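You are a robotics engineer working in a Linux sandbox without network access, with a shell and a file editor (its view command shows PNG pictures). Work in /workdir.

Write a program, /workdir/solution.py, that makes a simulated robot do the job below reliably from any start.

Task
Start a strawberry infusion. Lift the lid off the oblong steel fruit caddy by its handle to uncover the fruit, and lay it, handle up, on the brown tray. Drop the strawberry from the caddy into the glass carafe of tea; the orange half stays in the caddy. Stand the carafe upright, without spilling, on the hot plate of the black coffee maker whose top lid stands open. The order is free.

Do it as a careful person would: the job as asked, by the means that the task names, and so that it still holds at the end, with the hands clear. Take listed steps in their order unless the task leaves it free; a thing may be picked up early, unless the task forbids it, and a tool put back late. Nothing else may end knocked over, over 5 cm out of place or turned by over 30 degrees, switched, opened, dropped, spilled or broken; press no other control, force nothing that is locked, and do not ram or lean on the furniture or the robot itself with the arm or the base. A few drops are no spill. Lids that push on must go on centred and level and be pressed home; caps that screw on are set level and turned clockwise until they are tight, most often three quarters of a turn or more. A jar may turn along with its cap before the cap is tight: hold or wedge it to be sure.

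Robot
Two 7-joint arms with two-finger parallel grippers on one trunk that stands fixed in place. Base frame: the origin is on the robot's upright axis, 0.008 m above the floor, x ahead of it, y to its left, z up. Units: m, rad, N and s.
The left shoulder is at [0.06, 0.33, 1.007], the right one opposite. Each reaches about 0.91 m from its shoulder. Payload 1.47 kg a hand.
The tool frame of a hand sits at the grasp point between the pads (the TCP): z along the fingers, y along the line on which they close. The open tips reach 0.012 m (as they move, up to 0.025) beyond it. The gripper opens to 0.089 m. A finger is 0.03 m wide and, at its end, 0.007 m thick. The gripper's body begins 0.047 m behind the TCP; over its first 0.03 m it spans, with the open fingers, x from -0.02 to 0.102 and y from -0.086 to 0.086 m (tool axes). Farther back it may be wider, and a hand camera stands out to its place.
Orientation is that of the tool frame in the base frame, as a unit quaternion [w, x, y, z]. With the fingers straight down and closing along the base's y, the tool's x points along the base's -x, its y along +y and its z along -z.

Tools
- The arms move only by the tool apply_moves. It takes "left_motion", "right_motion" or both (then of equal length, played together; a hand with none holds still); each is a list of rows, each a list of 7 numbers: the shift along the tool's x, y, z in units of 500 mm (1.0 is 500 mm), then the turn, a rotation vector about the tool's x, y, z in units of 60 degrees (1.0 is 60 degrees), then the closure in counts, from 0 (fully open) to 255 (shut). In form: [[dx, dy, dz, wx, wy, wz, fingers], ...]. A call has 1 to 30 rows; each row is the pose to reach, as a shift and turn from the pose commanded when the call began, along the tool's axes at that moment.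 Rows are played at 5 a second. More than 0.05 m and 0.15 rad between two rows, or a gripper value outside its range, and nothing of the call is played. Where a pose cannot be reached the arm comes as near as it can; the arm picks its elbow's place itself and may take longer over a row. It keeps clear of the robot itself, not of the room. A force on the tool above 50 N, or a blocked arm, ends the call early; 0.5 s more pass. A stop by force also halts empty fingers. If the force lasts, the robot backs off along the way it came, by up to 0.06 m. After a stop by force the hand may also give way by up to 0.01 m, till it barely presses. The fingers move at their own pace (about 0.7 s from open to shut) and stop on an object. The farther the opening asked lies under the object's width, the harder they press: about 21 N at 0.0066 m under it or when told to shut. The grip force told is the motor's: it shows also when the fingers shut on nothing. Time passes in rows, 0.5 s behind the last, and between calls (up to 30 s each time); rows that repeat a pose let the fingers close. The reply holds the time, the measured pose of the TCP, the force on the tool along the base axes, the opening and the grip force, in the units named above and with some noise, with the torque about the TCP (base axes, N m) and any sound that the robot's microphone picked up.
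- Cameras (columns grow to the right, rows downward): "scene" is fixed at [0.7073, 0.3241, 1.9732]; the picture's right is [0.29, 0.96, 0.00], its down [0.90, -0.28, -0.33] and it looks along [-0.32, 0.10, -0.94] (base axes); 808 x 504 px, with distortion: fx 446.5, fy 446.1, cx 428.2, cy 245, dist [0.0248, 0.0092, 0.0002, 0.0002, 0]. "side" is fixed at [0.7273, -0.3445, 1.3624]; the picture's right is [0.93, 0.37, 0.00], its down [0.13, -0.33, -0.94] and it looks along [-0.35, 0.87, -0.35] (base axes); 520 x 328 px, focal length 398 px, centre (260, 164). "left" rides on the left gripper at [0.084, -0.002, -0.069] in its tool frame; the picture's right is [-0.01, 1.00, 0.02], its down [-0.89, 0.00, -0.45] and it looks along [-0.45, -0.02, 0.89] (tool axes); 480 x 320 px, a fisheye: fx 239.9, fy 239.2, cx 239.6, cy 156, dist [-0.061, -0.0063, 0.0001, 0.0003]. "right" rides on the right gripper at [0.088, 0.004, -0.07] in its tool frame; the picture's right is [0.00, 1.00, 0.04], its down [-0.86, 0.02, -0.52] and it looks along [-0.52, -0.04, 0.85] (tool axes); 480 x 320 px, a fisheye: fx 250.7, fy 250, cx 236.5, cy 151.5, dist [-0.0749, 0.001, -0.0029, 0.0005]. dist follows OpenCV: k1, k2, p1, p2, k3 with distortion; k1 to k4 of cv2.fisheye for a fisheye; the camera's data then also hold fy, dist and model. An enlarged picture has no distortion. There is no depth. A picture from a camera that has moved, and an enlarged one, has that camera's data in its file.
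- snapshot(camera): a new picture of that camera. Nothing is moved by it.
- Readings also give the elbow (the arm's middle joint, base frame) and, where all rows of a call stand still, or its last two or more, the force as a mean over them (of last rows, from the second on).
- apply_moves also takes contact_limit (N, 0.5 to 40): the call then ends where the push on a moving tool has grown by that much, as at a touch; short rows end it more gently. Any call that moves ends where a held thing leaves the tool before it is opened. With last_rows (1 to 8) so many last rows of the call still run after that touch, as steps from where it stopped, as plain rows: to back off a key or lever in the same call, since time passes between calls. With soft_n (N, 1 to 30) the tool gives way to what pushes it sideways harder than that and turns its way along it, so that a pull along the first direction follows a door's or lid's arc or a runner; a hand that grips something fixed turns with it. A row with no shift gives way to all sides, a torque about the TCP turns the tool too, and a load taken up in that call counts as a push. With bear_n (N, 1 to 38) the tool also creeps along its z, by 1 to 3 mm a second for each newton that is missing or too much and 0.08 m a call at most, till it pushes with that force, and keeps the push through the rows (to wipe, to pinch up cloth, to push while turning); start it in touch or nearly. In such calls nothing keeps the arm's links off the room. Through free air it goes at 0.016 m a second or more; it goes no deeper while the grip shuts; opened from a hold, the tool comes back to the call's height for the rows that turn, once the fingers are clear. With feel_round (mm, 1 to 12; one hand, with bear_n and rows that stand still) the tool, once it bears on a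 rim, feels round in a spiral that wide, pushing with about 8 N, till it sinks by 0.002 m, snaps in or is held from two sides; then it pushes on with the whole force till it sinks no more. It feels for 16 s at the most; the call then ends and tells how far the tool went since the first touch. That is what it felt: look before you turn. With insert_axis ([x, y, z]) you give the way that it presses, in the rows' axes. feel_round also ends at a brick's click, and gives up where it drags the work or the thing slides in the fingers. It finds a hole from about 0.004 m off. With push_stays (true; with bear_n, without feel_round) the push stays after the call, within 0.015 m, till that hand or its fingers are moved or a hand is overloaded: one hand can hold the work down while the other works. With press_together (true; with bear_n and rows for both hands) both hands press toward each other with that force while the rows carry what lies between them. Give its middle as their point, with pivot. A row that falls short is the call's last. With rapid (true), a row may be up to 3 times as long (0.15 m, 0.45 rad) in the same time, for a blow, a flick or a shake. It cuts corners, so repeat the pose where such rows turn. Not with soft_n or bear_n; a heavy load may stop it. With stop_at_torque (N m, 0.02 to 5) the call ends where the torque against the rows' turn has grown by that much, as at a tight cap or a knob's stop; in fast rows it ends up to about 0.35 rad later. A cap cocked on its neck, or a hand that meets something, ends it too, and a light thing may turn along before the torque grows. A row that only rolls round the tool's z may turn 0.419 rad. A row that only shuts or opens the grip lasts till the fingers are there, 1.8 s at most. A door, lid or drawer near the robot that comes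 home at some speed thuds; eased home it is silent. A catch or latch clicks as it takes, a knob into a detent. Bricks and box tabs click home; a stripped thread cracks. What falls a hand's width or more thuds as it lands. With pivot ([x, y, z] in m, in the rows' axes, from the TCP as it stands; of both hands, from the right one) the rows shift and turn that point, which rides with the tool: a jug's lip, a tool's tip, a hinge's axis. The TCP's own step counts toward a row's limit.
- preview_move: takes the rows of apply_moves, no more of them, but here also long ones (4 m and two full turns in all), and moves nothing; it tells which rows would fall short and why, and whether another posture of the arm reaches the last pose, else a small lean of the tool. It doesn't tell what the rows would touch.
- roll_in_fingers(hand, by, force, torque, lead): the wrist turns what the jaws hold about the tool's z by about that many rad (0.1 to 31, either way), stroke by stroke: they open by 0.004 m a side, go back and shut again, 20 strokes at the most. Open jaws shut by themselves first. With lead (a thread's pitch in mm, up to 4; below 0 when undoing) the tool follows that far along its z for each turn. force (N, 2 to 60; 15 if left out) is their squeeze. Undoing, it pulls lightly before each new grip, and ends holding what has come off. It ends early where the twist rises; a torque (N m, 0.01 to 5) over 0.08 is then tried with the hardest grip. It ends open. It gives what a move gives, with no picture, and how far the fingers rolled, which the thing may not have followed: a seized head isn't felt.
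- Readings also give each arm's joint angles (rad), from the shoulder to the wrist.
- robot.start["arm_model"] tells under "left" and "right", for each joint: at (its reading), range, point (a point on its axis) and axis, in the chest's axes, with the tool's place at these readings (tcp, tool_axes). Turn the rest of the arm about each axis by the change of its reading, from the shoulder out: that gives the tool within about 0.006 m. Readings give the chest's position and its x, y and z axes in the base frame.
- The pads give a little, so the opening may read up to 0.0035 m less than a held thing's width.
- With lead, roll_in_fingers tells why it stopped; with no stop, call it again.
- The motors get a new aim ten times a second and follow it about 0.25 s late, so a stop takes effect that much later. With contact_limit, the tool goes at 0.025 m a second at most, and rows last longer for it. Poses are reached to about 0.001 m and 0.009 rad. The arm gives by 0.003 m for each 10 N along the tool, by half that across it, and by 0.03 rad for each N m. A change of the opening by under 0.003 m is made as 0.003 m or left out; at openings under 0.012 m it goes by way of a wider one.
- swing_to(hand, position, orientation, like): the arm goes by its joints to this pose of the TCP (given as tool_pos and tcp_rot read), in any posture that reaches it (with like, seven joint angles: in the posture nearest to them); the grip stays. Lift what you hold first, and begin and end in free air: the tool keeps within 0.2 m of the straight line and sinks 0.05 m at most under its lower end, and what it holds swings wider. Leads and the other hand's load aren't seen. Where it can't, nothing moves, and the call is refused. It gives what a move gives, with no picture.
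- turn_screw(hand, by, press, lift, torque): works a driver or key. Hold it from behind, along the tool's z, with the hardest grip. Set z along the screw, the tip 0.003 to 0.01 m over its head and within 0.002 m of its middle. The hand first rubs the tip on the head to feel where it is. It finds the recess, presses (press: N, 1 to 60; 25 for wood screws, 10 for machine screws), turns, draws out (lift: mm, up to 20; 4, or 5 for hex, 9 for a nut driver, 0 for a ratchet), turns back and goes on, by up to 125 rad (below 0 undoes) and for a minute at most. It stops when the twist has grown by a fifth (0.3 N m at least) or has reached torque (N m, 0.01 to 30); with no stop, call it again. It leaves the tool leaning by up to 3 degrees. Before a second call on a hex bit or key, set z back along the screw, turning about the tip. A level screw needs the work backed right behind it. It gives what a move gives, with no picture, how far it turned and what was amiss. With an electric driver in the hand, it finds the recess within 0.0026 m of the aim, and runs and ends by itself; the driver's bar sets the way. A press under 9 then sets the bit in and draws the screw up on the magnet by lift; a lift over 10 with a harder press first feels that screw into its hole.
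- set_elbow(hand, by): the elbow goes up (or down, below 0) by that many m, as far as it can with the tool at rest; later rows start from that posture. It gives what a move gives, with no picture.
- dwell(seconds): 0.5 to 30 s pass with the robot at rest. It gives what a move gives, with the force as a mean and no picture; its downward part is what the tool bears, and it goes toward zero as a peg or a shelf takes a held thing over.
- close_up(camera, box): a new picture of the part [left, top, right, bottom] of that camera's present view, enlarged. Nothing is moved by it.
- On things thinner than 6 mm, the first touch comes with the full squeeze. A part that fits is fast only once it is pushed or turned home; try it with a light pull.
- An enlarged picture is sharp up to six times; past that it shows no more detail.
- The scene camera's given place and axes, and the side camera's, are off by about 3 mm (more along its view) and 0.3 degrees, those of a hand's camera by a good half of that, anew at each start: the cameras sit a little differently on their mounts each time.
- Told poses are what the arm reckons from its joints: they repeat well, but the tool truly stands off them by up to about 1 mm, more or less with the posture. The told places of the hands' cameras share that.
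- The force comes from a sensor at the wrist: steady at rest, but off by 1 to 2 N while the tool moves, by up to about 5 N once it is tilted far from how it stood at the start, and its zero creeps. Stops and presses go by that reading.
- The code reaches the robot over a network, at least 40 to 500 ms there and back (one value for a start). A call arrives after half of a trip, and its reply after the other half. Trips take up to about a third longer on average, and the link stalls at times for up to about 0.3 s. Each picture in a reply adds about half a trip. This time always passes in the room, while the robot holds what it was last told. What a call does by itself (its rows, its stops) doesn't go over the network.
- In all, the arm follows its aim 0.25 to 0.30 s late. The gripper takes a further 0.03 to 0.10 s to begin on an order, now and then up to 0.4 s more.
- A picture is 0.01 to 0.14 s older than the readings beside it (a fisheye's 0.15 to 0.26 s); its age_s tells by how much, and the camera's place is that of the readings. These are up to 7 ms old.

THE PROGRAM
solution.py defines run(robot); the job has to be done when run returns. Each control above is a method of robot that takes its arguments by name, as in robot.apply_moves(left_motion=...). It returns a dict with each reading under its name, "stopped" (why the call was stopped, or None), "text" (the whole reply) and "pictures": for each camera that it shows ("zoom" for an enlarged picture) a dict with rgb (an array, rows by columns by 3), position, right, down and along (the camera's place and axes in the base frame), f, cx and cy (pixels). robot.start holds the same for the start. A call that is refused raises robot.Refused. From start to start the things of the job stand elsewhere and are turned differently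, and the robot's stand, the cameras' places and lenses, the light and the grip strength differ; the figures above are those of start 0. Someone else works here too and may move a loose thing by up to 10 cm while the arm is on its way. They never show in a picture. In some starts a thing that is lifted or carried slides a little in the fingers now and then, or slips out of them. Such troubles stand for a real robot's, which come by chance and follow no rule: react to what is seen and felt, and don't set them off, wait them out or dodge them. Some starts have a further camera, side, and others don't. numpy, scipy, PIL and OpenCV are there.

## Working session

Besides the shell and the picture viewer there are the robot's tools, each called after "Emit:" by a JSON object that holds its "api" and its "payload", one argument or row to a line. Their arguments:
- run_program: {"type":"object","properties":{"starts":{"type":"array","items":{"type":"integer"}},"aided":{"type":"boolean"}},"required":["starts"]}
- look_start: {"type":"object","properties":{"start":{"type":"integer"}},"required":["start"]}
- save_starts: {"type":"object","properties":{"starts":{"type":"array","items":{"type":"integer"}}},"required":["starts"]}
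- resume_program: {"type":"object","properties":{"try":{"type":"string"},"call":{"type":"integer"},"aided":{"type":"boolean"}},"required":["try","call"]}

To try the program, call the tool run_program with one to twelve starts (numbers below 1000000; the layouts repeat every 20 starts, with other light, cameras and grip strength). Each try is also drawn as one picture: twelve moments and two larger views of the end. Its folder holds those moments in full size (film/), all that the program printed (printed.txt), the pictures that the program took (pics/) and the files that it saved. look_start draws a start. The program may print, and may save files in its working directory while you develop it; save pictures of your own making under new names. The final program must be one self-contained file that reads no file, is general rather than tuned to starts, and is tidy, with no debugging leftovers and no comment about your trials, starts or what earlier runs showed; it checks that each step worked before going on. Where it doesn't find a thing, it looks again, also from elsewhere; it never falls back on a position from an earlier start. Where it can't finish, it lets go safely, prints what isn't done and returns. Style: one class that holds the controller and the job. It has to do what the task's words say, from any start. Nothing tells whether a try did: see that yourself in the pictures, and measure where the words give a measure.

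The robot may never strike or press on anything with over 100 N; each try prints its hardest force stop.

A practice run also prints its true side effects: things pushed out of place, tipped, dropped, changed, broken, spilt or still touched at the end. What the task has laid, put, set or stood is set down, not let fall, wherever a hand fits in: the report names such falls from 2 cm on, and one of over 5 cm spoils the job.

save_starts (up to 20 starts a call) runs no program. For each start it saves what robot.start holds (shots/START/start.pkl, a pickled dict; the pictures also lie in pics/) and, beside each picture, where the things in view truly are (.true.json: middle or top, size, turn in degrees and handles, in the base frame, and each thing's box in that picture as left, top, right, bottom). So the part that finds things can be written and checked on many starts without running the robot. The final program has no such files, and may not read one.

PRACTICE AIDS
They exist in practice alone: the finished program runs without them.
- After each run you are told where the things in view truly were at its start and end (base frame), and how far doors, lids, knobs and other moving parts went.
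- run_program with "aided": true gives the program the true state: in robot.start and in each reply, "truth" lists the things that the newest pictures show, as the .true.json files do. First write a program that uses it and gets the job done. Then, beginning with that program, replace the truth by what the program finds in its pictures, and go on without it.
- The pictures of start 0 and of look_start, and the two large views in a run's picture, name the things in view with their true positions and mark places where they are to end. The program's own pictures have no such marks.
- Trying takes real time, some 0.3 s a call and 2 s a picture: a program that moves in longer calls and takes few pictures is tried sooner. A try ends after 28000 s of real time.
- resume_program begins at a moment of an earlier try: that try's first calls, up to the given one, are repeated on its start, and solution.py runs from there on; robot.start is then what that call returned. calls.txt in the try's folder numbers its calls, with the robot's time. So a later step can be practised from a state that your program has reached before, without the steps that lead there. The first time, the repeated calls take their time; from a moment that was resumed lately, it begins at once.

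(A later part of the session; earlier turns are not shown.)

```bash
cd /workdir && cat src/3_core.py; cat dev/tail.py
```

```text
    def __init__(self, robot):
        self.robot = robot
        self.readings = dict(robot.start)
        self.arms = robot.start["arm_model"]
        self.chest = np.array(robot.start["chest position"])
        self.cameras = robot.start["pictures"]
        self.mounts = {hand: self.in_tool_frame(hand, self.cameras[hand]) for hand in self.HANDS}
        self.opening = dict.fromkeys(self.HANDS, self.OPEN)
        self.resting = set()
        self.random = np.random.default_rng(0)
        self.outlines = self.draw_outlines()
        self.camera_shifts = {camera: np.zeros(3) for camera in self.cameras}
        self.finger_views = {hand: [] for hand in self.HANDS}
        self.counter = self.WORKTOP
        self.places = {}
        self.fixtures = []
        self.doubted = {}
        self.handled = set()
        self.nudges = 0
        self.load = None
        scene = self.cameras["scene"]
        self.middle = scene["position"] + scene["along"] * (
            (self.counter - scene["position"][2]) / scene["along"][2])

    # ------------------------------------------------------------------ geometry

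    @staticmethod
    def heading(angle):
        return np.stack([np.cos(angle), np.sin(angle), np.zeros(np.shape(angle))], -1)

    @staticmethod
    def wrap(angle, period=2 * np.pi):
        return (angle + period / 2) % period - period / 2

    @staticmethod
    def unit(vector):
        return vector / (np.linalg.norm(vector, axis=-1, keepdims=True) + 1e-12)

    @staticmethod
    def turn(axis, angle):
        """Rotation matrices about one axis."""
        cross = np.cross(np.eye(3), axis / np.linalg.norm(axis))
        angle = np.asarray(angle, float)[..., None, None]
        return np.eye(3) + np.sin(angle) * cross + (1 - np.cos(angle)) * (cross @ cross)

    @staticmethod
    def choices(*options):
        """Every combination of the options, as one array for each of them."""
        return np.array(list(itertools.product(*options)), float).T

    def aim(self, yaw, lean=0.0, toward=0.0):
        """Fingers down with the camera at `yaw`, then leaning to point toward a bearing."""
        return (self.turn(UP, toward) @ self.turn(Y, -np.asarray(lean))
                @ self.turn(UP, yaw - toward) @ np.diag([1.0, -1.0, -1.0]))

    @staticmethod
    def apart(one, other):
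        """Level distance between points or places."""
        return np.linalg.norm(one[..., :2] - other[..., :2], axis=-1)

    def axes(self, places):
        return self.turn(UP, places[..., 3]) @ self.turn(Y, places[..., 4])

    def to_world(self, places, points):
        """Rows of points in a thing's own frame, as they lie at each of its places."""
        return places[..., None, :3] + np.asarray(points) @ self.axes(places).swapaxes(-1, -2)

    def to_local(self, place, points):
        return (points - place[:3]) @ self.axes(place)

    def beside(self, place, x, y):
        return np.r_[self.to_world(place, [(x, y, 0)])[0], place[3:]]

    def shoulder(self, hand):
        return self.chest + self.arms[hand]["point"][0]

    def bearing(self, hand, point):
        offset = point[..., :3] - self.shoulder(hand)
        return np.arctan2(offset[..., 1], offset[..., 0])

    def nearest_hands(self, point):
        return sorted(self.HANDS, key=lambda hand: self.apart(point, self.shoulder(hand)))

    # ------------------------------------------------------------------ planning

    def chain(self, hand, joints):
        """Tool positions, tool axes, joint points and joint axes for rows of joint angles."""
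        arm = self.arms[hand]
        rot = np.tile(np.eye(3), (len(joints), 1, 1))
        shift = self.chest
        points, axes = [], []
        for angle, zero, point, axis in zip(joints.T, arm["at"], arm["point"], arm["axis"]):
            points.append(rot @ point + shift)
            axes.append(rot @ axis)
            rot = rot @ self.turn(np.array(axis), angle - zero)
            shift = points[-1] - rot @ point
        return (rot @ arm["tcp"] + shift, rot @ np.transpose(arm["tool_axes"]),
                np.stack(points, 1), np.stack(axes, 1))

    def posture(self, hand, pos, rot):
        """Elbow-up joint angles for tool poses, and their strain (over 1: out of reach)."""
        joints = np.tile([0, 0.2, 0, 1.0, 0, 1.2, 0], (len(pos), 1))
        joints[:, 0] = self.arms[hand]["axis"][0][2] * self.bearing(hand, pos - 0.25 * rot[..., 2])
        joints[:, 3] -= 0.6 * rot[:, 2, 2]
        for joint, tool_axis in ((4, 2), (6, 0)):
            _, now, _, axes = self.chain(hand, joints)
            have, want = (np.cross(axes[:, joint], frame[..., tool_axis]) for frame in (now, rot))
            sine = (np.cross(have, want) * axes[:, joint]).sum(1)
            joints[:, joint] = np.arctan2(sine, (have * want).sum(1))
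        free = [0, 1, 3, 4, 5, 6]
        for _ in range(20):
            tcp, now, points, axes = self.chain(hand, joints)
            twist = Rotation.from_matrix(rot @ now.swapaxes(1, 2)).as_rotvec()
            error = np.hstack([pos - tcp, 0.3 * twist])
            rates = np.concatenate([np.cross(axes, tcp[:, None] - points), 0.3 * axes], 2)[:, free]
            step = np.linalg.solve(rates @ rates.swapaxes(1, 2) + 1e-4 * np.eye(6),
                                   rates @ error[..., None])[..., 0]
            joints[:, free] += step / np.maximum(1, np.abs(step).max(1, keepdims=True) / 0.4)
        joints[:, 6] = self.wrap(joints[:, 6])
        strain = 1e3 * np.linalg.norm(error, axis=1)
        for joint, easy, limit in ((0, 2.4, 2.9), (0, -2.4, -2.9), (1, -1.3, -1.9), (3, 1.0, 0.6),
                                   (3, 2.55, 2.92), (4, 1.6, 2.9), (4, -1.6, -2.9), (5, 0.6, 0.22),
                                   (5, 2.5, 2.9), (6, 2.55, 2.92), (6, -2.55, -2.92)):
            strain = np.maximum(strain, (joints[:, joint] - easy) / (limit - easy))
        return joints, strain

    def hand_points(self, hand, opening):
        """Points on the outside of a hand, in its tool frame."""
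        half, tip = opening / 2, self.finger_reach(opening)
        knuckle = np.array([.007, np.interp(opening, [0, .054, .089], [.052, .075, .086]),
                            np.interp(opening, [0, .054, .089], [-.038, -.052, -.066])])
        joint = np.array([.014, half + .020, tip - .046])
        corners = [(.016, half, tip), (.016, half + .007, tip), (.011, half + .014, tip - .009),
                   (.016, half + .011, tip - .022), (.016, half + .014, tip - .036),
                   joint, (joint + knuckle) / 2, knuckle, knuckle - (0, .004, .014)]
        for back in (.047, .058, .069, .08, .10, .125, .15, .19):
            depth = np.interp(back, [.047, .15], [.026, .039])
            width = np.interp(back, [.047, .06, .11, .15], [.046, .051, .050, .043])
            corners += [(depth, 0.4 * width, -back), (0.7 * depth, width, -back)]
        body = np.array(corners)[:, None] * [(1, 1, 1), (1, -1, 1), (-1, 1, 1), (-1, -1, 1)]
        lens = self.mounts[hand]["position"]
        extras = np.array([(-.058, 0, -.079), (-.043, 0, -.079), (-.058, 0, -.098), (-.058, 0, -.118),
                           *np.linspace((.032, 0, -.048), lens + (.009, 0, .006), 6),
                           lens + (.018, 0, .004), lens + (.024, 0, -.013), lens + (.004, 0, -.027)])
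        return np.vstack([body.reshape(-1, 3), extras + .018 * Y, extras, extras - .018 * Y])

    @staticmethod
    def finger_reach(opening):
        """How far the fingertips stand beyond the tool's grasp point."""
        return np.interp(opening, [0, .02, .04, .054, .07, .089], [.0243, .025, .024, .022, .0185, .012])

    def clearance(self, points, ignore=()):
        """Distance from points to the counter or to the nearest thing that is known."""
        nearest = points[..., 2] - self.counter + ("counter" in ignore)
        for kind, place in [*self.places.items(), *self.fixtures]:
            if kind in ignore or kind not in self.SOLIDS:
                continue
            x, y, z = np.moveaxis(self.to_local(place, points).astype(np.float32), -1, 0)
            for middle, half_x, half_y, radius, foot, top, flare, wall in self.SOLIDS[kind]:
                dx, dy = np.abs(x - middle) - half_x + radius, np.abs(y) - half_y + radius
                side = (np.hypot(np.maximum(dx, 0), np.maximum(dy, 0)) - radius
                        + np.minimum(np.maximum(dx, dy), 0) - flare * (np.clip(z, foot, top) - foot))
                if wall:
                    side = np.abs(side - wall / 2) - wall / 2
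                nearest = np.minimum(nearest, np.maximum(side, np.maximum(foot - z, z - top)))
        return nearest

    def arm_clearance(self, hand, joints, opening, ignore=()):
        """Distance from the hand and the arm to the room, for rows of joint angles."""
        pos, rot, points, _ = self.chain(hand, joints)
        shell = pos[:, None] + self.hand_points(hand, opening) @ rot.swapaxes(1, 2)
        elbow, wrist = points[:, 3], points[:, 5]
        links = np.stack([pos - 0.247 * rot[..., 2]]
                         + [wrist + part * (elbow - wrist) for part in np.linspace(0, 1, 5)], 1)
        return np.minimum(self.clearance(shell, ignore).min(1),
                          self.clearance(links, ignore).min(1) - 0.055)

    def effort(self, hand, pos, rot, opening, margin, ignore=()):
        """Cost of ways given as (way, step) arrays of poses; infinite where one won't do."""
        ways, steps = pos.shape[:2]
        rot = np.broadcast_to(rot, (ways, steps, 3, 3))
        joints, strain = self.posture(hand, pos.reshape(-1, 3), rot.reshape(-1, 3, 3))
        joints, strain = joints.reshape(ways, steps, 7), strain.reshape(ways, steps).max(1)
        able = (strain <= 1) & (np.abs(np.diff(joints, axis=1)) < 2.5).all((1, 2))
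        cost = np.full(ways, np.inf)
        if able.any():
            room = self.arm_clearance(hand, joints[able].reshape(-1, 7), opening, ignore)
            room = room.reshape(-1, steps).min(1)
            travel = np.abs(joints[able, 0] - self.joints(hand)).max(1)
            travel += np.abs(np.diff(joints[able], axis=1)).max(2).sum(1)
            cost[able] = np.where(room < margin, np.inf, strain[able] ** 2 + 0.04 * travel
                                  + (margin / np.maximum(room, margin)) ** 2)
        return cost

    @staticmethod
    def cheapest(cost, what):
        if not np.isfinite(cost).any():
            raise RuntimeError(f"there is no clear way {what}")
        return np.argmin(cost)

    # ------------------------------------------------------------------ moving

    def call(self, control, **arguments):
        reply = getattr(self.robot, control)(**arguments)
        self.readings.update(reply)
        return reply

    def pose(self, hand):
        w, x, y, z = self.readings[f"{hand}_tcp_rot"]
        return np.array(self.readings[f"{hand}_tool_pos"]), Rotation.from_quat([x, y, z, w]).as_matrix()

    def joints(self, hand):
        return np.array(self.readings[f"{hand}_joint angles"])

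    def gap(self, hand):
        return self.readings[f"{hand}_finger_gap"]

    def grip_force(self, hand):
        return self.readings[f"{hand}_gripper_force"]

    def steady_force(self, hand):
        return np.array(self.call("dwell", seconds=0.6)[f"{hand}_contact_force"])

    def rows(self, hand, poses):
        """Poses as rows of a move that begins at the hand's present pose."""
        start, axes = self.pose(hand)
        closure = int(np.clip(round(255 * (1 - self.opening[hand] / self.OPEN)), 0, 255))
        rows, last = [], np.zeros(3)
        for pos, rot in poses:
            twist = Rotation.from_matrix(axes.T @ rot).as_rotvec()
            other = twist - 2 * np.pi * self.unit(twist)
            last = twist if np.linalg.norm(twist - last) <= np.linalg.norm(other - last) else other
            rows.append([*((pos - start) @ axes / 0.5).tolist(), *(last / (60 * DEG)).tolist(), closure])
        return rows

    def in_reach(self, hand, poses):
        reply = self.robot.preview_move(**{f"{hand}_motion": self.rows(hand, poses)})
        return "fall short" not in reply["text"]

    def move(self, hand, way, speed=0.15, spin=0.6, **limits):
        """Go along straight lines through the poses; tell whether the last one was reached."""
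        pos, rot = self.pose(hand)
        steps = []
        for goal, goal_rot in way:
            twist = Rotation.from_matrix(rot.T @ goal_rot).as_rotvec()
            seconds = max(np.linalg.norm(goal - pos) / speed, np.linalg.norm(twist) / spin)
            for part in np.linspace(0, 1, int(5 * seconds) + 2)[1:]:
                steps.append((pos + part * (goal - pos),
                              rot @ Rotation.from_rotvec(part * twist).as_matrix()))
            pos, rot = goal, goal_rot
        self.resting.discard(hand)
        for first in range(0, len(steps), 30):
            batch = steps[first:first + 30]
            reply = self.call("apply_moves", **{f"{hand}_motion": self.rows(hand, batch)}, **limits)
            pos, rot = self.pose(hand)
            askew = Rotation.from_matrix(rot.T @ batch[-1][1]).magnitude() > (0.07 if self.load else 0.028)
            if reply["stopped"] or askew or np.linalg.norm(pos - batch[-1][0]) > 0.012:
                return False
        return True

    def set_fingers(self, hand, *openings):
        rows = []
        for opening in openings:
            self.opening[hand] = opening
            rows += self.rows(hand, [self.pose(hand)])
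        self.call("apply_moves", **{f"{hand}_motion": rows})

    def draw_back(self, hand, back, up):
        """Take a hand back along its fingers, and then up."""
        pos, rot = self.pose(hand)
        pos -= back * rot[:, 2]
        self.move(hand, [(pos, rot), (pos + up * UP, rot)], speed=0.06)

    def feel_to(self, hand, pos, rot, speed=0.02):
        """Go slowly to a pose or to the first touch; tell how far the hand fell short."""
        free = self.steady_force(hand)
        for _ in range(4):
            if self.move(hand, [(pos, rot)], speed=speed, contact_limit=3.5):
                return 0.0
            if np.linalg.norm(self.steady_force(hand) - free) > 1.5:
                break
        return np.linalg.norm(pos - self.pose(hand)[0])

    def swing(self, hand, line):
        """Go along 25 rows of joint angles, in legs so straight that the arm takes no way of its own."""
        path, axes, _, _ = self.chain(hand, line)
        for stride in (24, 12, 8, 6, 4):
            knots = np.arange(0, 25, stride)
            stray = path - np.transpose([np.interp(range(25), knots, part[knots]) for part in path.T])
            if np.linalg.norm(stray, axis=1).max() < 0.12 and stray[:, 2].min() > -0.035:
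                break
        self.resting.discard(hand)
        for knot in knots[1:]:
            x, y, z, w = Rotation.from_matrix(axes[knot]).as_quat().tolist()
            try:
                if self.call("swing_to", hand=hand, position=path[knot].tolist(),
                             orientation=[w, x, y, z], like=line[knot].tolist())["stopped"]:
                    return False
            except self.robot.Refused:
                if knot == knots[-1]:
                    return False
        return True

    def may_swing(self, hand, line, room):
        """Tell whether rows of joint angles leave `room` round the arm; near the ends less will do."""
        path = self.chain(hand, line)[0]
        from_ends = np.linalg.norm(path[:, None] - path[[0, -1]], axis=2).min(1)
        need = np.clip(0.3 * from_ends, 0.02, room)
        return (self.arm_clearance(hand, line, self.opening[hand]) > need).all()

    def stand_offs(self, hand, pos, rot):
        """Places and postures with free air round the hand that a straight line joins to a pose."""
        leads = np.array([-self.heading(self.bearing(hand, pos)), UP, -rot[:, 2]])
        directions = self.unit(self.choices((0, 1), (0, 1), (0, 1)).T[1:] @ leads)
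        points = pos + 0.02 * np.arange(12)[:, None, None] * directions
        joints, strain = self.posture(hand, points.reshape(-1, 3), np.tile(rot, (points.size // 3, 1, 1)))
        room = self.arm_clearance(hand, joints, self.opening[hand]).reshape(12, -1)
        passable = (strain.reshape(12, -1) <= max(strain[0], 1)) & (room >= min(room[0, 0], 0.02) - 0.002)
        fine = np.logical_and.accumulate(passable) & (room > 0.02)
        fine[0, 1:] = fine[np.isin(range(12), (0, 2, 4, 7, 11), invert=True)] = False
        return list(zip(points[fine], joints[fine.ravel()]))

    def drawn_in(self, hand, angle):
        """The pose of a hand that is held near its shoulder, toward a bearing."""
        return self.shoulder(hand) + 0.3 * self.heading(angle) + 0.25 * UP, self.aim(angle)

    def travel(self, hand, pos, rot):
        """Take a hand through free air to a pose in the elbow-up posture; tell whether it got there."""
        start, axes = self.pose(hand)
        exits = [(start, self.joints(hand))] + [
            choice for choice in self.stand_offs(hand, start, axes) if (choice[0] != start).any()]
        routes = sorted(itertools.product(exits, self.stand_offs(hand, pos, rot)), key=lambda route:
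                        np.linalg.norm(route[0][0] - start) + np.linalg.norm(route[1][0] - pos))
        folded, _ = self.posture(hand, *self.drawn_in(hand, self.bearing(hand, np.array([start, pos]))))
        for room, detour, ((out, first), (entry, last)) in itertools.product(
                (0.08, 0.05, 0.02), ([], folded[1:], folded[:1], folded), routes):
            lines = np.linspace([first, *detour], [*detour, last], 25, axis=1)
            if all(self.may_swing(hand, line, room) for line in lines):
                return ((np.allclose(out, start) or self.move(hand, [(out, axes)]))
                        and all(self.swing(hand, line) for line in lines)
                        and (np.allclose(entry, pos) or self.move(hand, [(pos, rot)])))
        return False

    def rest(self, hand):
        """Put an arm out of the way of the work, the other arm and the scene camera."""
        for aside in self.bearing(hand, self.middle) + self.HANDS[hand] * np.array([90, 70]) * DEG:
            if hand not in self.resting and self.travel(hand, *self.drawn_in(hand, aside)):
                self.resting.add(hand)

    def go_to(self, hand, pos, rot, opening):
        """Bring a hand to the work, with the other arm out of its way."""
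        self.rest("left" if hand == "right" else "right")
        if opening < self.opening[hand]:
            self.set_fingers(hand, opening)
        if not self.travel(hand, pos, rot):
            raise RuntimeError(f"the {hand} arm cannot get to the work")
        if opening > self.opening[hand]:
            self.set_fingers(hand, opening)


def run(robot):
    Infusion(robot).run()
```

```bash
cd /workdir && cat src/4_see.py src/5_fit.py src/5b_fruit.py src/5c_find.py
```

```text
    # ------------------------------------------------------------------ cameras

    def in_tool_frame(self, hand, view):
        """A hand's present view, with the camera's place and axes told in the tool frame."""
        pos, rot = self.pose(hand)
        axes = {key: view[key] @ rot for key in ("right", "down", "along")}
        return {**view, **axes, "position": (view["position"] - pos) @ rot}

    @staticmethod
    def project(view, points):
        """Pixel columns and rows at which points show in a view."""
        offset = points - view["position"]
        x, y, depth = (offset @ view[key] for key in ("right", "down", "along"))
        k = view.get("dist")
        if view.get("model") == "fisheye":
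            radius = np.hypot(x, y) + 1e-12
            angle = np.arctan2(radius, depth)
            scale = angle * np.polyval([k[3], k[2], k[1], k[0], 1], angle ** 2) / radius
        else:
            scale = 1 / np.maximum(depth, 1e-3)
            if k is not None:
                scale = scale * np.polyval([k[4], k[1], k[0], 1], (x * x + y * y) * scale ** 2)
        return np.stack([view["cx"] - 0.5 + view["f"] * x * scale,
                         view["cy"] - 0.5 + view.get("fy", view["f"]) * y * scale], -1)

    def picture(self, camera, middle=None, radius=0.0):
        """A new picture; with `middle`, an enlarged one of the ball of `radius` round it."""
        view, shift = self.cameras[camera], self.camera_shifts[camera]
        if camera in self.HANDS:
            self.call("dwell", seconds=0.5)
            pos, rot = self.pose(camera)
            view, shift = self.mounts[camera], rot @ shift
            middle = None if middle is None else (middle - pos) @ rot
        box = np.zeros(4, int)
        if middle is not None:
            centre = self.project(view, middle)
            reach = radius / np.linalg.norm(middle - view["position"])
            if view.get("model") == "fisheye":
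                reach = np.arctan(reach * 2 ** 0.5) / 2 ** 0.5
            reach *= view["f"]
            size = view["rgb"].shape[1::-1]
            box = np.clip([centre - reach, centre + reach], 0, size).astype(int).ravel()
        if min(box[2:] - box[:2]) > 20:
            view = self.call("close_up", camera=camera, box=box.tolist())["pictures"]["zoom"]
        else:
            view = self.call("snapshot", camera=camera)["pictures"][camera]
        return {**view, "position": view["position"] + shift}

    def calibrate(self, hand):
        """Refine where a hand's camera sits by where its open fingers show."""
        view = self.picture(hand, self.pose(hand)[0], 0.085)
        seen = self.in_tool_frame(hand, view)
        seen["position"] -= self.camera_shifts[hand]
        self.finger_views[hand].append(seen)
        place, score = self.fit("fingers", self.finger_views[hand], np.zeros(5), 0, 5 * DEG, (0.005, 0, 0))
        if score > 0.3 and np.linalg.norm(place[:3]) < 0.008:
            self.camera_shifts[hand] = -place[:3]

    def plan_look(self, hand, middle, distance, pitches, toward):
        """Costs and pairs of poses from which a hand's camera sees a point from two sides."""
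        mount = self.mounts[hand]
        sight = self.unit(mount["along"] - 0.17 * mount["down"])
        across = self.unit(np.cross(sight, X))
        to_tool = np.array([np.cross(across, sight), across, sight])
        pitch, aside, roll, far = self.choices(np.array(pitches) * DEG, (0, -25 * DEG, 25 * DEG),
                                               np.arange(-180, 180, 30) * DEG, (1, 1.25))
        frames = (self.aim(toward + aside, pitch, toward + aside)[:, None]
                  @ self.turn(X + 0.4 * Y, [-15 * DEG, 15 * DEG]) @ self.turn(UP, roll)[:, None])
        rot = frames @ to_tool
        pos = middle - distance * far[:, None, None] * frames[..., 2] - rot @ mount["position"]
        cost = self.effort(hand, pos, rot, self.OPEN, 0.035) + 0.15 * self.random.random(len(pos))
        cost += 2 * np.abs(pitch - pitch[0]) + 0.5 * np.abs(aside) + 2 * far + 0.05 * np.abs(roll)
        return cost, pos, rot

    def look(self, middle, radius, distance, pitches, toward=None):
        """Two pictures of a spot, taken from different sides by the nearest hand that can."""
        for hand in self.nearest_hands(middle):
            cost, pos, rot = self.plan_look(hand, middle, distance, pitches,
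                                            self.bearing(hand, middle) if toward is None else toward)
            if np.isfinite(cost).any():
                break
        best = self.cheapest(cost, "to look closely")
        views = []
        for pose in zip(pos[best], rot[best]):
            self.go_to(hand, *pose, self.OPEN)
            if len(self.finger_views[hand]) < 4:
                self.calibrate(hand)
            views.append(self.picture(hand, middle, radius))
        return views

    # ------------------------------------------------------------------ fitting outlines

    @staticmethod
    def stroke(corners, count, edge=0.0, dark=0.0, red=0.0, busy=0.0, tube=0.0):
        """Samples along a line: position, direction, offset to a tube's side, and cue weights."""
        corners = np.array(corners, float)
        run = np.r_[0, np.cumsum(np.linalg.norm(np.diff(corners, axis=0), axis=1))]
        stations = (np.arange(count) + 0.5) * run[-1] / count
        here, ahead = (np.transpose([np.interp(stations + lead, run, column) for column in corners.T])
                       for lead in (0, 0.001))
        sides = [-tube, tube] if tube else [0]
        weights = np.array([edge, dark, red, busy]) / count / len(sides)
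        return np.vstack([np.c_[here, ahead - here, np.tile([side, *weights], (count, 1))]
                          for side in sides])

    def oblong(self, half_x, half_y, radius, height, middle=0.0):
        """A level rectangle with rounded corners, as a closed line."""
        quarters = [radius * self.heading(np.linspace(0, 90, 10) * DEG + index * 90 * DEG)
                    + (middle + sign_x * (half_x - radius), sign_y * (half_y - radius), height)
                    for index, (sign_x, sign_y) in enumerate([(1, 1), (-1, 1), (-1, -1), (1, -1)])]
        return np.vstack([*quarters, quarters[0][0]])

    def draw_outlines(self):
        """What each kind of thing looks like: its edges, and where it is dark or reddish."""
        stroke, oblong = self.stroke, self.oblong

        def ring(radius, height):
            return oblong(radius, radius, radius, height)

        flank = np.array([(.08, .042, .03), (.03, .0745, .03), (-.04, .0745, .03), (-.058, .069, .03),
                          (-.069, .057, .03), (-.073, .04, .03)])
        base = [stroke(ring(.058, .034), 36, edge=.3), stroke(ring(.045, .034), 8, dark=.3),
                stroke([*flank, *flank[::-1] * (1, -1, 1)], 40, edge=.3),
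                stroke([(0, .11, 0), (-.13, .09, 0), (-.13, -.09, 0), (0, -.11, 0)], 8, dark=-.3)]
        handle = [(.056, 0, .122), (.089, 0, .122), (.097, 0, .118), (.101, 0, .111),
                  (.107, 0, .080), (.098, 0, .039)]
        bar = [(0, -.0475, .008), (0, -.0475, .024), (0, -.040, self.LID_BAR),
               (0, .040, self.LID_BAR), (0, .0475, .024), (0, .0475, .008)]
        finger = np.array([(-.014, .0444, -.024), (-.014, .0444, .011), (.014, .0444, .011),
                           (.014, .0515, .011), (.014, .0535, -.024)])
        outlines = {
            "fingers": [stroke(finger * (1, side, 1), 50, edge=.5) for side in (-1, 1)],
            "maker": base + [stroke(ring(.065, .286), 36, edge=.7), stroke(ring(.05, .286), 8, dark=.3),
                             stroke(ring(.051, .286) + .13 * X, 24, edge=.3),
                             stroke(ring(.03, .286) + .13 * X, 8, dark=-.3)]
            + [stroke([(.045, y, .279), (.11, y, .279)], 4, edge=.08, tube=.005) for y in (-.052, .052)],
            "shut maker": base + [stroke(oblong(.11, .04, 0, .31, .046), 8, dark=.2)],
            "carafe": [stroke(ring(self.RIM_RADIUS, self.RIM_HEIGHT), 36, edge=.3),
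                       stroke(ring(.050, .106), 30, edge=.2), stroke(ring(.049, .116), 12, dark=.2),
                       stroke(handle, 16, edge=.5, tube=.0064), stroke(handle, 8, dark=.2),
                       stroke(ring(.085, .09), 10, dark=-.4), stroke(ring(.025, .05), 8, red=.3),
                       stroke(ring(.10, .05), 8, red=-.3)],
            "handle": [stroke(handle, 36, edge=1, tube=.0064), stroke(handle, 12, dark=.4)],
            "lid": [stroke(oblong(*self.LID_HALF, 0, .004), 80, edge=.6),
                    stroke(bar, 20, edge=.4, tube=.004), stroke(bar, 15, busy=.5),
                    stroke(oblong(.045, .085, .03, .006), 20, busy=-.5)],
            "caddy": [stroke(oblong(.072, .137, .022, self.CADDY_HEIGHT), 70, edge=.6),
                      stroke(oblong(.090, .160, 0, self.CADDY_HEIGHT), 60, edge=.4)],
            "tray": [stroke(oblong(*self.TRAY_HALF, .03, .018), 90, edge=1),
                     stroke(oblong(*self.TRAY_HALF - .02, 0, .01), 16, red=.5),
                     stroke(oblong(*self.TRAY_HALF + .025, 0, .01), 16, red=-.5)],
        }
        return {kind: np.vstack(strokes) for kind, strokes in outlines.items()}

    @staticmethod
    def cues(view, blur):
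        """A picture as edge directions at doubled angles, darkness and redness, blurred by pixels."""
        def smooth(image, sigma):
            return cv2.GaussianBlur(image, (0, 0), sigma)

        known = view.setdefault("cues", {})
        if not known:
            rgb = smooth(view["rgb"].astype(np.float32), 1.0)
            dx, dy = (cv2.Sobel(np.log(rgb + 15), -1, *order) / 8 for order in ((1, 0), (0, 1)))
            xx, yy, xy = (dx * dx).mean(2), (dy * dy).mean(2), (dx * dy).mean(2)
            edges = np.dstack([xx - yy, 2 * xy]) / (smooth(xx + yy, 2.5) + 1e-4)[..., None] / 2
            red, green = rgb[..., 0], rgb[..., 1]
            tints = [np.log(110 / (rgb.max(2) + 1)) / 1.5, 7 * (red - green) / (red + green + 20),
                     1 - 1 / (1 + smooth(xx + yy, 1.0) / 6e-4)]
            known[0] = np.dstack([edges - smooth(edges, 4), *np.clip(tints, 0, 1)])
            known["ridges"] = known[0].copy()
            known["ridges"][..., :2] *= ((known[0][..., :2] * edges).sum(2) > 0.04)[..., None]
        blur = int(blur)
        if blur not in known:
            gain = np.hypot(1, blur)
            known[blur] = smooth(known["ridges"], blur) * np.float32([gain, gain, 1, 1, 1])
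        return known[blur]

    def match(self, outline, views, states, slack):
        """How well an outline lies on the views in each state (x, y, z, yaw, tilt, growth)."""
        scores = np.zeros(len(states))
        for view, first in itertools.product(views, range(0, len(states), 2000)):
            part = states[first:first + 2000]
            turns = self.axes(part).swapaxes(1, 2)
            points = part[:, None, :3] + outline[:, :3] @ turns * (1 + part[:, 5, None, None])
            pixels = self.project(view, points)
            along = self.unit(self.project(view, points + outline[:, 3:6] @ turns) - pixels)
            zoom = view["f"] / np.linalg.norm(points - view["position"], axis=-1)
            pixels += (zoom * outline[:, 6])[..., None] * along[..., ::-1] * (-1, 1)
            field = self.cues(view, slack * view["f"] / np.linalg.norm(
                states[:, :3].mean(0) + outline[:, 2].mean() * UP - view["position"]))
            seen = cv2.remap(field, pixels.astype(np.float32), None, cv2.INTER_LINEAR)
            x, y = along[..., 0], along[..., 1]
            edge = np.clip(seen[..., 0] * (y * y - x * x) - seen[..., 1] * 2 * x * y, -1, 1)
            scores[first:first + 2000] += edge @ outline[:, 7] + np.tensordot(seen[..., 2:], outline[:, 8:])
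        return scores / len(views)

    def fit(self, kind, views, guess, reach, swivel, loose=(0, 0, 0)):
        """The best place and score of a thing within `reach` and `swivel` of a guess.

        `loose` tells how far off its height, tilt and size may be.
        """
        outline = self.outlines[kind]
        lever = np.hypot(outline[:, 0], outline[:, 1]).max()
        steps, yaws = (np.arange(-(span // step), span // step + 1) * step
                       for span, step in ((reach, 0.014), (swivel, max(swivel / 12.1, 9.9 * DEG))))
        grid = np.stack(np.meshgrid(steps, steps, 0, yaws, 0, 0), -1).reshape(-1, 6)
        states = grid[np.hypot(grid[:, 0], grid[:, 1]) <= reach] + np.r_[guess, 0]
        if len(states) > 5000:
            states = states[np.argsort(self.match(outline[::5], views, states, 0.008))[-5000:]]
        states = states[np.argsort(-self.match(outline, views, states, 0.007))]
        seeds = []
        while len(states) and len(seeds) < 12:
            seeds.append(states[0])
            states = states[np.abs((states - states[0]) * (1, 1, 0, lever, 0, 0)).max(1) > 0.02]
        seeds = np.array(seeds)
        spread = np.array([0.008, 0.008, loose[0], min(0.01 / lever, swivel), *loose[1:]])
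        for slack, keep in ((0.005, 6), (0.0025, 3), (0.0012, 2), (0.0005, 1)):
            shape = np.tile(np.diag(spread * slack / 0.005), (len(seeds), 1, 1))
            for _ in range(6):
                tries = seeds[:, None] + self.random.normal(size=(len(seeds), 80, shape.shape[1])) @ shape
                scores = self.match(outline, views, tries.reshape(-1, 6), slack).reshape(len(seeds), -1)
                elite = np.take_along_axis(tries, np.argsort(scores)[:, -12:, None], 1)
                seeds, shape = elite.mean(1), (elite - seeds[:, None]) / 12 ** 0.5
            scores = self.match(outline, views, seeds, max(slack, 0.001))
            seeds = seeds[np.argsort(-scores)[:keep]]
        return seeds[0, :5], scores.max()

    # ------------------------------------------------------------------ finding fruit

    def tints(self, view, centre, reach):
        """A level millimetre grid round a point, and how red and how yellow it shows in a view."""
        logs = np.log(cv2.GaussianBlur(view["rgb"].astype(np.float32), (0, 0), 1.0) + 8)
        tints = -np.diff(logs, axis=2)
        tints -= np.median(tints[logs[..., 1] >= np.percentile(logs[..., 1], 35)], 0)
        steps = np.arange(-reach, reach, 0.001)
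        grid = centre[:3] + np.concatenate(np.meshgrid(steps, steps, 0), -1)
        seen = cv2.remap(tints, self.project(view, grid).astype(np.float32), None, cv2.INTER_LINEAR)
        return grid, seen[..., 0], seen[..., 1]

    @staticmethod
    def blob(grid, mask, radius):
        """The point at which a mask is most like a lone disc, and how like it is (up to 1)."""
        steps = np.arange(-round(1800 * radius), round(1800 * radius) + 1) / 1000
        distance = np.hypot(*np.meshgrid(steps, steps)) / radius
        disc, surround = distance < 1, (distance > 1.3) & (distance < 1.8)
        likeness = cv2.filter2D(mask.astype(np.float32), -1, disc / disc.sum() - surround / surround.sum())
        return grid.reshape(-1, 3)[likeness.argmax()], likeness.max()

    def fit_strawberry(self, views, foot, reach):
        """Place, with the yaw toward its leaves, and score of the strawberry outside the carafe."""
        flesh = leaves = 0
        for view in views:
            grid, red, yellow = self.tints(view, foot[:3] + self.BERRY[2] * UP, reach)
            to_tea = self.places["carafe"][:3] + 0.04 * UP - view["position"]
            clear = np.linalg.norm(np.cross(self.unit(grid - view["position"]), to_tea), axis=-1) > 0.065
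            flesh += clear * (red - 0.7 * np.maximum(yellow, 0) > 0.5) / len(views)
            leaves += (yellow - red > 0.3) * (red < 0)
        middle, score = self.blob(grid, flesh, self.BERRY[2])
        near = np.linalg.norm(grid - middle, axis=-1) < 1.3 * self.BERRY[0]
        body = grid[near & (flesh > 0.5)][:, :2] - middle[:2]
        if len(body) < 50:
            return np.r_[foot[:3], 0, 0], 0.0
        hull = cv2.moments(cv2.convexHull(np.float32(1000 * body)))
        middle = middle + np.array([hull["m10"], hull["m01"], 0]) / max(hull["m00"], 1) / 1000
        stalk = (grid - middle)[near].T @ leaves[near]
        return np.r_[middle[:2], foot[2], np.arctan2(stalk[1], stalk[0]), 0], score

    def fit_orange(self, views, foot, reach):
        peel = 0
        for view in views:
            grid, red, yellow = self.tints(view, foot[:3] + 0.015 * UP, reach)
            peel += (red > 0.25) * (yellow > np.maximum(0.35, 0.7 * red)) / len(views)
        middle, score = self.blob(grid, peel, 0.034)
        return np.r_[middle[:2], foot[2], 0, 0], score

    def strawberry_in_tea(self, view):
        """How clearly a view shows a spot in the tea that is pinker than the tea (up to 1)."""
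        middle = self.places["carafe"][:3] + 0.035 * UP
        grid, red, yellow = self.tints(view, middle, 0.08)
        tea = (np.linalg.norm(grid - middle, axis=-1) < 0.06) & (red > 0.5)
        if not tea.any():
            return 0.0
        amber = yellow + 0.3 * red
        return self.blob(grid, tea & (amber < np.median(amber[tea]) - 0.2), 0.010)[1]

    # ------------------------------------------------------------------ finding things

    def recognise(self, kind, views, guess, reach, swivel=np.pi):
        """The best place and score of a thing, over all the ways in which it may rest."""
        if kind == "strawberry":
            return self.fit_strawberry(views, np.r_[guess[:2], self.counter + self.CADDY_FLOOR], reach)
        if kind in ("lid", "caddy", "tray"):
            swivel = min(swivel, np.pi / 2)
        stereo, fits = len(views) > 1, []
        for height, tilt in self.RESTS.get(kind, [(0, 0)])[:None if kind in self.handled else 1]:
            loose = (0.015 if tilt else 0.008 * stereo,
                     0.15 if tilt else 0.04 * (stereo and kind == "lid" and kind in self.handled),
                     0.05 * (kind == "tray"))
            resting = np.r_[guess[:2], self.counter + height, guess[3], tilt]
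            fits.append(self.fit(kind, views, resting, reach, swivel, loose))
        return max(fits, key=lambda fit: fit[1])

    def overviews(self):
        """Pictures of the whole counter: by the scene camera, then by the hands from three sides."""
        for hand in self.HANDS:
            self.rest(hand)
        yield [self.picture("scene")]
        sideways = self.heading(self.bearing(self.nearest_hands(self.middle)[0], self.middle) + 90 * DEG)
        for aside in (0, 0.25, -0.25):
            yield self.look(self.middle + aside * sideways, 0.6, 0.5, (35, 45, 55))

    def sightings(self, kind):
        """Rough places of a thing, from one overview after the other."""
        for views in self.overviews():
            place, score = self.recognise(kind, views, np.r_[self.middle, 0, 0], 0.65)
            if score > self.SCORES[kind][0]:
                yield place
        raise RuntimeError(f"the {kind} is nowhere to be seen")

    def locate(self, kind):
        """Measure a thing's place from close by, looking first where it last was; give the views."""
        known = [self.places[kind]] if kind in self.places else []
        for guess in itertools.chain(known, self.sightings(kind)):
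            for _ in range(3):
                maker = guess if kind == "maker" else self.places["maker"]
                at_maker = self.apart(guess, maker) < 0.13
                height, *optics = self.LOOKS["plate" if at_maker and kind == "carafe" else kind]
                views = self.look(guess[:3] + height * UP, *optics, maker[3] if at_maker else None)
                place, score = self.recognise(kind, views, guess, 0.14, np.pi / (6 if kind == "maker" else 1))
                if score < self.SCORES[kind][1]:
                    break
                self.places[kind] = place
                if self.apart(place, guess) < 0.05:
                    return views
                guess = place

    def still_there(self, camera, kind, tolerance):
        """Make sure by a new picture that a thing has not been moved; give how far off it shows.

        A doubt that a new measurement has not borne out is not raised again.
        """
        place, views = self.places[kind], [self.picture(camera)]
        if kind == "strawberry":
            seen, _ = self.recognise(kind, views, place, 0.13)
        elif kind == "carafe" and abs(self.pose(camera)[1][2, 2]) < 0.5:
            seen, _ = self.fit("handle", views, place, 0.05, 0)
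        else:
            here, here_score = self.fit(kind, views, place, 0, 5 * DEG)
            around, around_score = self.fit(kind, views, place, 0.11, 40 * DEG)
            seen = around if around_score > here_score + 0.07 else here
        doubted = self.doubted.pop(kind, None)
        if self.apart(seen, place) > tolerance and (doubted is None or self.apart(doubted, place) > 0.005):
            self.doubted[kind] = place
            raise RuntimeError(f"the {kind} seems to have been moved")
        return (seen - place)[:3]

    def locate_carafe(self):
        """Measure the carafe's place, and with it the counter's height; give the views."""
        views = self.locate("carafe")
        carafe = self.places["carafe"]
        raised = self.PLATE_HEIGHT * (self.apart(carafe, self.places["maker"]) < 0.09)
        self.counter = (self.counter + carafe[2] - raised) / 2
        carafe[2] = self.counter + raised
        return views

    def sight_tray(self):
        """Find the tray, with its x pointing to the back of the counter."""
        tray, back = next(self.sightings("tray")), self.places["maker"][3]
        tray[3] = back + self.wrap(tray[3] - back, np.pi)
        self.places["tray"] = tray
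        return tray

    def assume_caddy(self):
        """Take the caddy to be under its lid as long as that has not been lifted."""
        if "lid" not in self.handled:
            self.places["caddy"] = self.places["lid"] - (0, 0, self.CADDY_HEIGHT, 0, 0)

    def survey(self):
        """Find the things of the job, the counter's height and what the arms must keep clear of."""
        for kind in ("maker", "carafe", "lid"):
            self.places[kind] = next(self.sightings(kind))
        self.assume_caddy()
        tray, maker = self.sight_tray(), self.places["maker"]
        far_end = np.sign(self.to_local(maker, tray[:3])[1])
        self.fixtures = [("out of view", self.beside(tray, 0.08, 0.47 * far_end))]
        scene = [self.picture("scene", maker[:3], 0.45)]
        for side in (-0.24, 0.24):
            place, score = self.fit("shut maker", scene, self.beside(maker, 0, side), 0.07, 10 * DEG)
            if score > 0.33 and self.apart(place, maker) > 0.16:
                self.fixtures.append(("shut maker", place))
        self.locate("carafe")
        self.locate("maker")
        maker = self.places["maker"]
        self.counter = maker[2]
        seen, _ = self.fit("maker", scene, maker, 0.015, 5 * DEG)
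        if self.apart(seen, maker) < 0.025:
            self.camera_shifts["scene"] += maker[:3] - seen[:3]
        return True
```

```bash
cd /workdir && cat dev/trace.py; cat dev/berry.sh; ls runs | tail -40; cat runs/045_start102/printed.txt | head -40; grep -n -i "plan\|Trouble" runs/045_start102/trace.txt | head -30
```

```text
import pickle, time, builtins
np.set_printoptions(precision=3,suppress=True,linewidth=200)
LINES=[]
def say(*a): LINES.append(' '.join(map(str,a)))
def print(*a): say('##',*a); builtins.print(*a)
NAMES={'maker':'front coffee maker hot plate','lid':'pan lid','tray':'serving tray','carafe':'coffee carafe','caddy':'food pan','orange':'orange half','strawberry':'strawberry'}
class Dev(Infusion):
    def __init__(s,robot):
        s.T={}; s.log=[]; s.upd(robot.start); super().__init__(robot)
    def true(s,kind):
        kind={'handle':'carafe'}.get(kind,kind); t=s.T.get(NAMES.get(kind))
        if not t: return None
        a=t['yaw']*DEG
        if kind=='maker': return np.r_[np.array(t['top'])-0.034*UP,a+np.pi/2,0]
        p=np.array(t['centre']); p[2]=t['foot_top_z'][0]
        if kind=='carafe': a+=np.pi; p-=0.023*s.heading(a)
        if kind=='tray': a-=np.pi/2
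        return np.r_[p,a,t['tilt']*DEG]
    def upd(s,r):
        for t in r.get('truth') or []:
            o=s.T.get(t['name'])
            if o and 'centre' in t and np.linalg.norm(np.subtract(t['centre'],o['centre']))>0.005 and not (s.load and s.load.kind in t['name']) and not (t['name']=='strawberry' and 'strawberry' in s.handled):
                say('## MOVED',s.readings['time_s'],t['name'],(1000*np.subtract(t['centre'],o['centre'])).round(),t.get('yaw',0)-o.get('yaw',0),'hands',[round(float(np.linalg.norm(s.pose(h)[0]-o['centre'])),2) for h in s.HANDS])
            s.T[t['name']]=t
    def call(s,control,**kw):
        try: r=super().call(control,**kw)
        except s.robot.Refused as e: say('## REFUSED',control,e); raise
        s.upd(r); h=kw.get('hand') or ('left' if 'left_motion' in kw else 'right')
        if control in('swing_to','apply_moves'):
            say('  .%.1f'%r['time_s'],control[:5],h[0],len(kw.get(h+'_motion',[])),s.pose(h)[0],'F',r[h+'_contact_force'],'gap',s.gap(h),r[h+'_gripper_force'],'q',s.joints(h).round(2),('dq %.2f'%np.abs(s.joints(h)-kw['like']).max()) if 'like' in kw else '')
        if r['stopped']: say('  STOP',r['stopped'][:75])
        for k in r:
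            if 'reach' in k or 'sound' in k or 'hear' in k: say('  NOTE',k,r[k])
        return r
    def rec(s,tag,views,**kw):
        s.log.append(dict(tag=tag,views=[{k:(cv2.imencode('.png',x)[1] if k=='rgb' else x) for k,x in v.items() if k in ('rgb','position','right','down','along','f','fy','cx','cy','dist','model')} for v in views],T=dict(s.T),poses={h:s.pose(h) for h in s.HANDS},opening=dict(s.opening),places={k:v.copy() for k,v in s.places.items()},fixtures=s.fixtures,counter=s.counter,joints={h:s.joints(h) for h in s.HANDS},**kw))
    def judged(s,kind,views,r,args):
        how='scene' if views[0]['position'][2]>1.8 else 'near' if views[0].get('model')=='fisheye' else 'close'
        t=s.true(kind); e=None
        if t is not None:
            a=s.heading(t[3]); x=1000*(r[0][:3]-t[:3]); e=np.r_[x@a,x@np.cross(UP,a),x[2],s.wrap(r[0][3]-t[3],np.pi*(1 if kind in('lid','tray','caddy') else 2))/DEG].round(1)
        say('fit',kind,how,r[0],'score %.2f'%r[1],'err',e); s.rec(kind+' '+how,views,place=r[0].copy(),score=r[1],err=e,args=args); return r
    def fit(s,kind,views,*a): return s.judged(kind,views,super().fit(kind,views,*a),a)
    def fit_strawberry(s,views,*a): return s.judged('strawberry',views,super().fit_strawberry(views,*a),a)
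    def strawberry_in_tea(s,v): r=super().strawberry_in_tea(v); say('tea %.2f'%r); return r
    def state(s,tag):
        l=s.load; t=s.true(l.kind); p,R=s.pose(l.hand)
        say(tag,l.kind,'gap',s.gap(l.hand),'grip',s.grip_force(l.hand),*(['tcp',(1000*(p-t[:3])@s.turn(UP,t[3])).round(1),'tilt',round(t[4]/DEG),'z',round(1000*(t[2]-s.true('maker')[2])),'off',(1000*s.to_local(s.true('maker'),t[:3])[:2]).round()] if t is not None else []))
    def nudge_strawberry(s,h):
        a=s.true('strawberry'); r=super().nudge_strawberry(h); b=s.true('strawberry')
        say('## nudge',r,*([] if a is None else [((1000*s.to_local(s.true('caddy'),x[:3])).round(),round(s.wrap(x[3]-s.true('caddy')[3],np.pi)/DEG),round(x[4]/DEG)) for x in (a,b)])); return r
    def pinch(s,h): say('askew',round(np.arcsin(s.load.facing[1])/DEG)); s.state('pinch'); super().pinch(h)
    def weight(s): r=super().weight(); s.state('sag %.1f'%r); return r
    def carry(s,*a,**k):
        s.state('carry from'); super().carry(*a,**k)
    def set_down(s): s.state('set_down'); super().set_down()
    def release(s): s.state('release'); super().release()
    def feel_to(s,*a): r=super().feel_to(*a); say('feel %.4f'%r); return r
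    def cheapest(s,cost,what): say('plan',what,'%.2f'%np.min(cost),np.argmin(cost)); return super().cheapest(cost,what)
    def plan_docking(s,h,starts,turns):
        r=super().plan_docking(h,starts,turns)
        if len(starts)==1: say('plan dock',r[0].min().round(2),r[0].argmin())
        return r
def run(robot):
    d=Dev(robot)
    try: d.run()
    except Exception:
        import traceback; print('CRASH',traceback.format_exc())
    finally: pickle.dump(d.log,open('log.pkl','wb')); say('cpu',time.process_time()); open('trace.txt','w').write('\n'.join(LINES)+'\n')
awk '/fit strawberry near/{p=1} p{print} /^release strawberry/{p=0}' $1/trace.txt | sed -E 's/ q \[.*//; s/apply //; s/ +/ /g' | cut -c1-130
042_start49
043_start49
044_start27
044_start31
044_start34
044_start42
044_start49
045_start100
045_start101
045_start102
045_start103
045_start104
045_start105
045_start106
045_start107
045_start108
045_start109
045_start110
045_start111
046_start101
047_start101
048_start101
049_start101
050_start101
051_start101
052_start101
053_start101
054_start101
055_start101
056_start101
057_start101
058_start101
059_start101
060_start101
061_start101
062_start101
063_start101
064_start101
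065_start101
066_start101
Trouble: there is no clear way to take the lid to the tray.
The infusion is started.
9:plan to look closely 2.26 8
16:plan to look closely 2.62 8
27:plan to look closely 2.22 12
34:plan to take the lid to the tray inf 0
35:## Trouble: there is no clear way to take the lid to the tray.
38:plan to look closely 2.22 10
44:plan to take the lid to the tray 1.19 229
69:plan to look closely 3.55 85
79:plan to look closely 2.20 14
84:plan to look closely 2.20 12
92:plan to the strawberry 1.41 1
93:plan to the carafe's mouth 0.63 158
114:plan to look closely 2.22 12
120:plan to look closely 2.19 12
129:plan to the strawberry 0.53 1
130:plan to the carafe's mouth 0.57 86
162:plan to look closely 2.24 12
170:plan to look closely 2.52 8
174:plan to look closely 2.25 10
178:plan dock 0.95 14
179:plan to turn the carafe 0.48 1
210:plan to look closely 2.45 6
216:plan to look closely 2.29 8
221:plan dock 0.24 13
222:plan to the hot plate 0.24 13
262:plan to look closely 2.68 56
```

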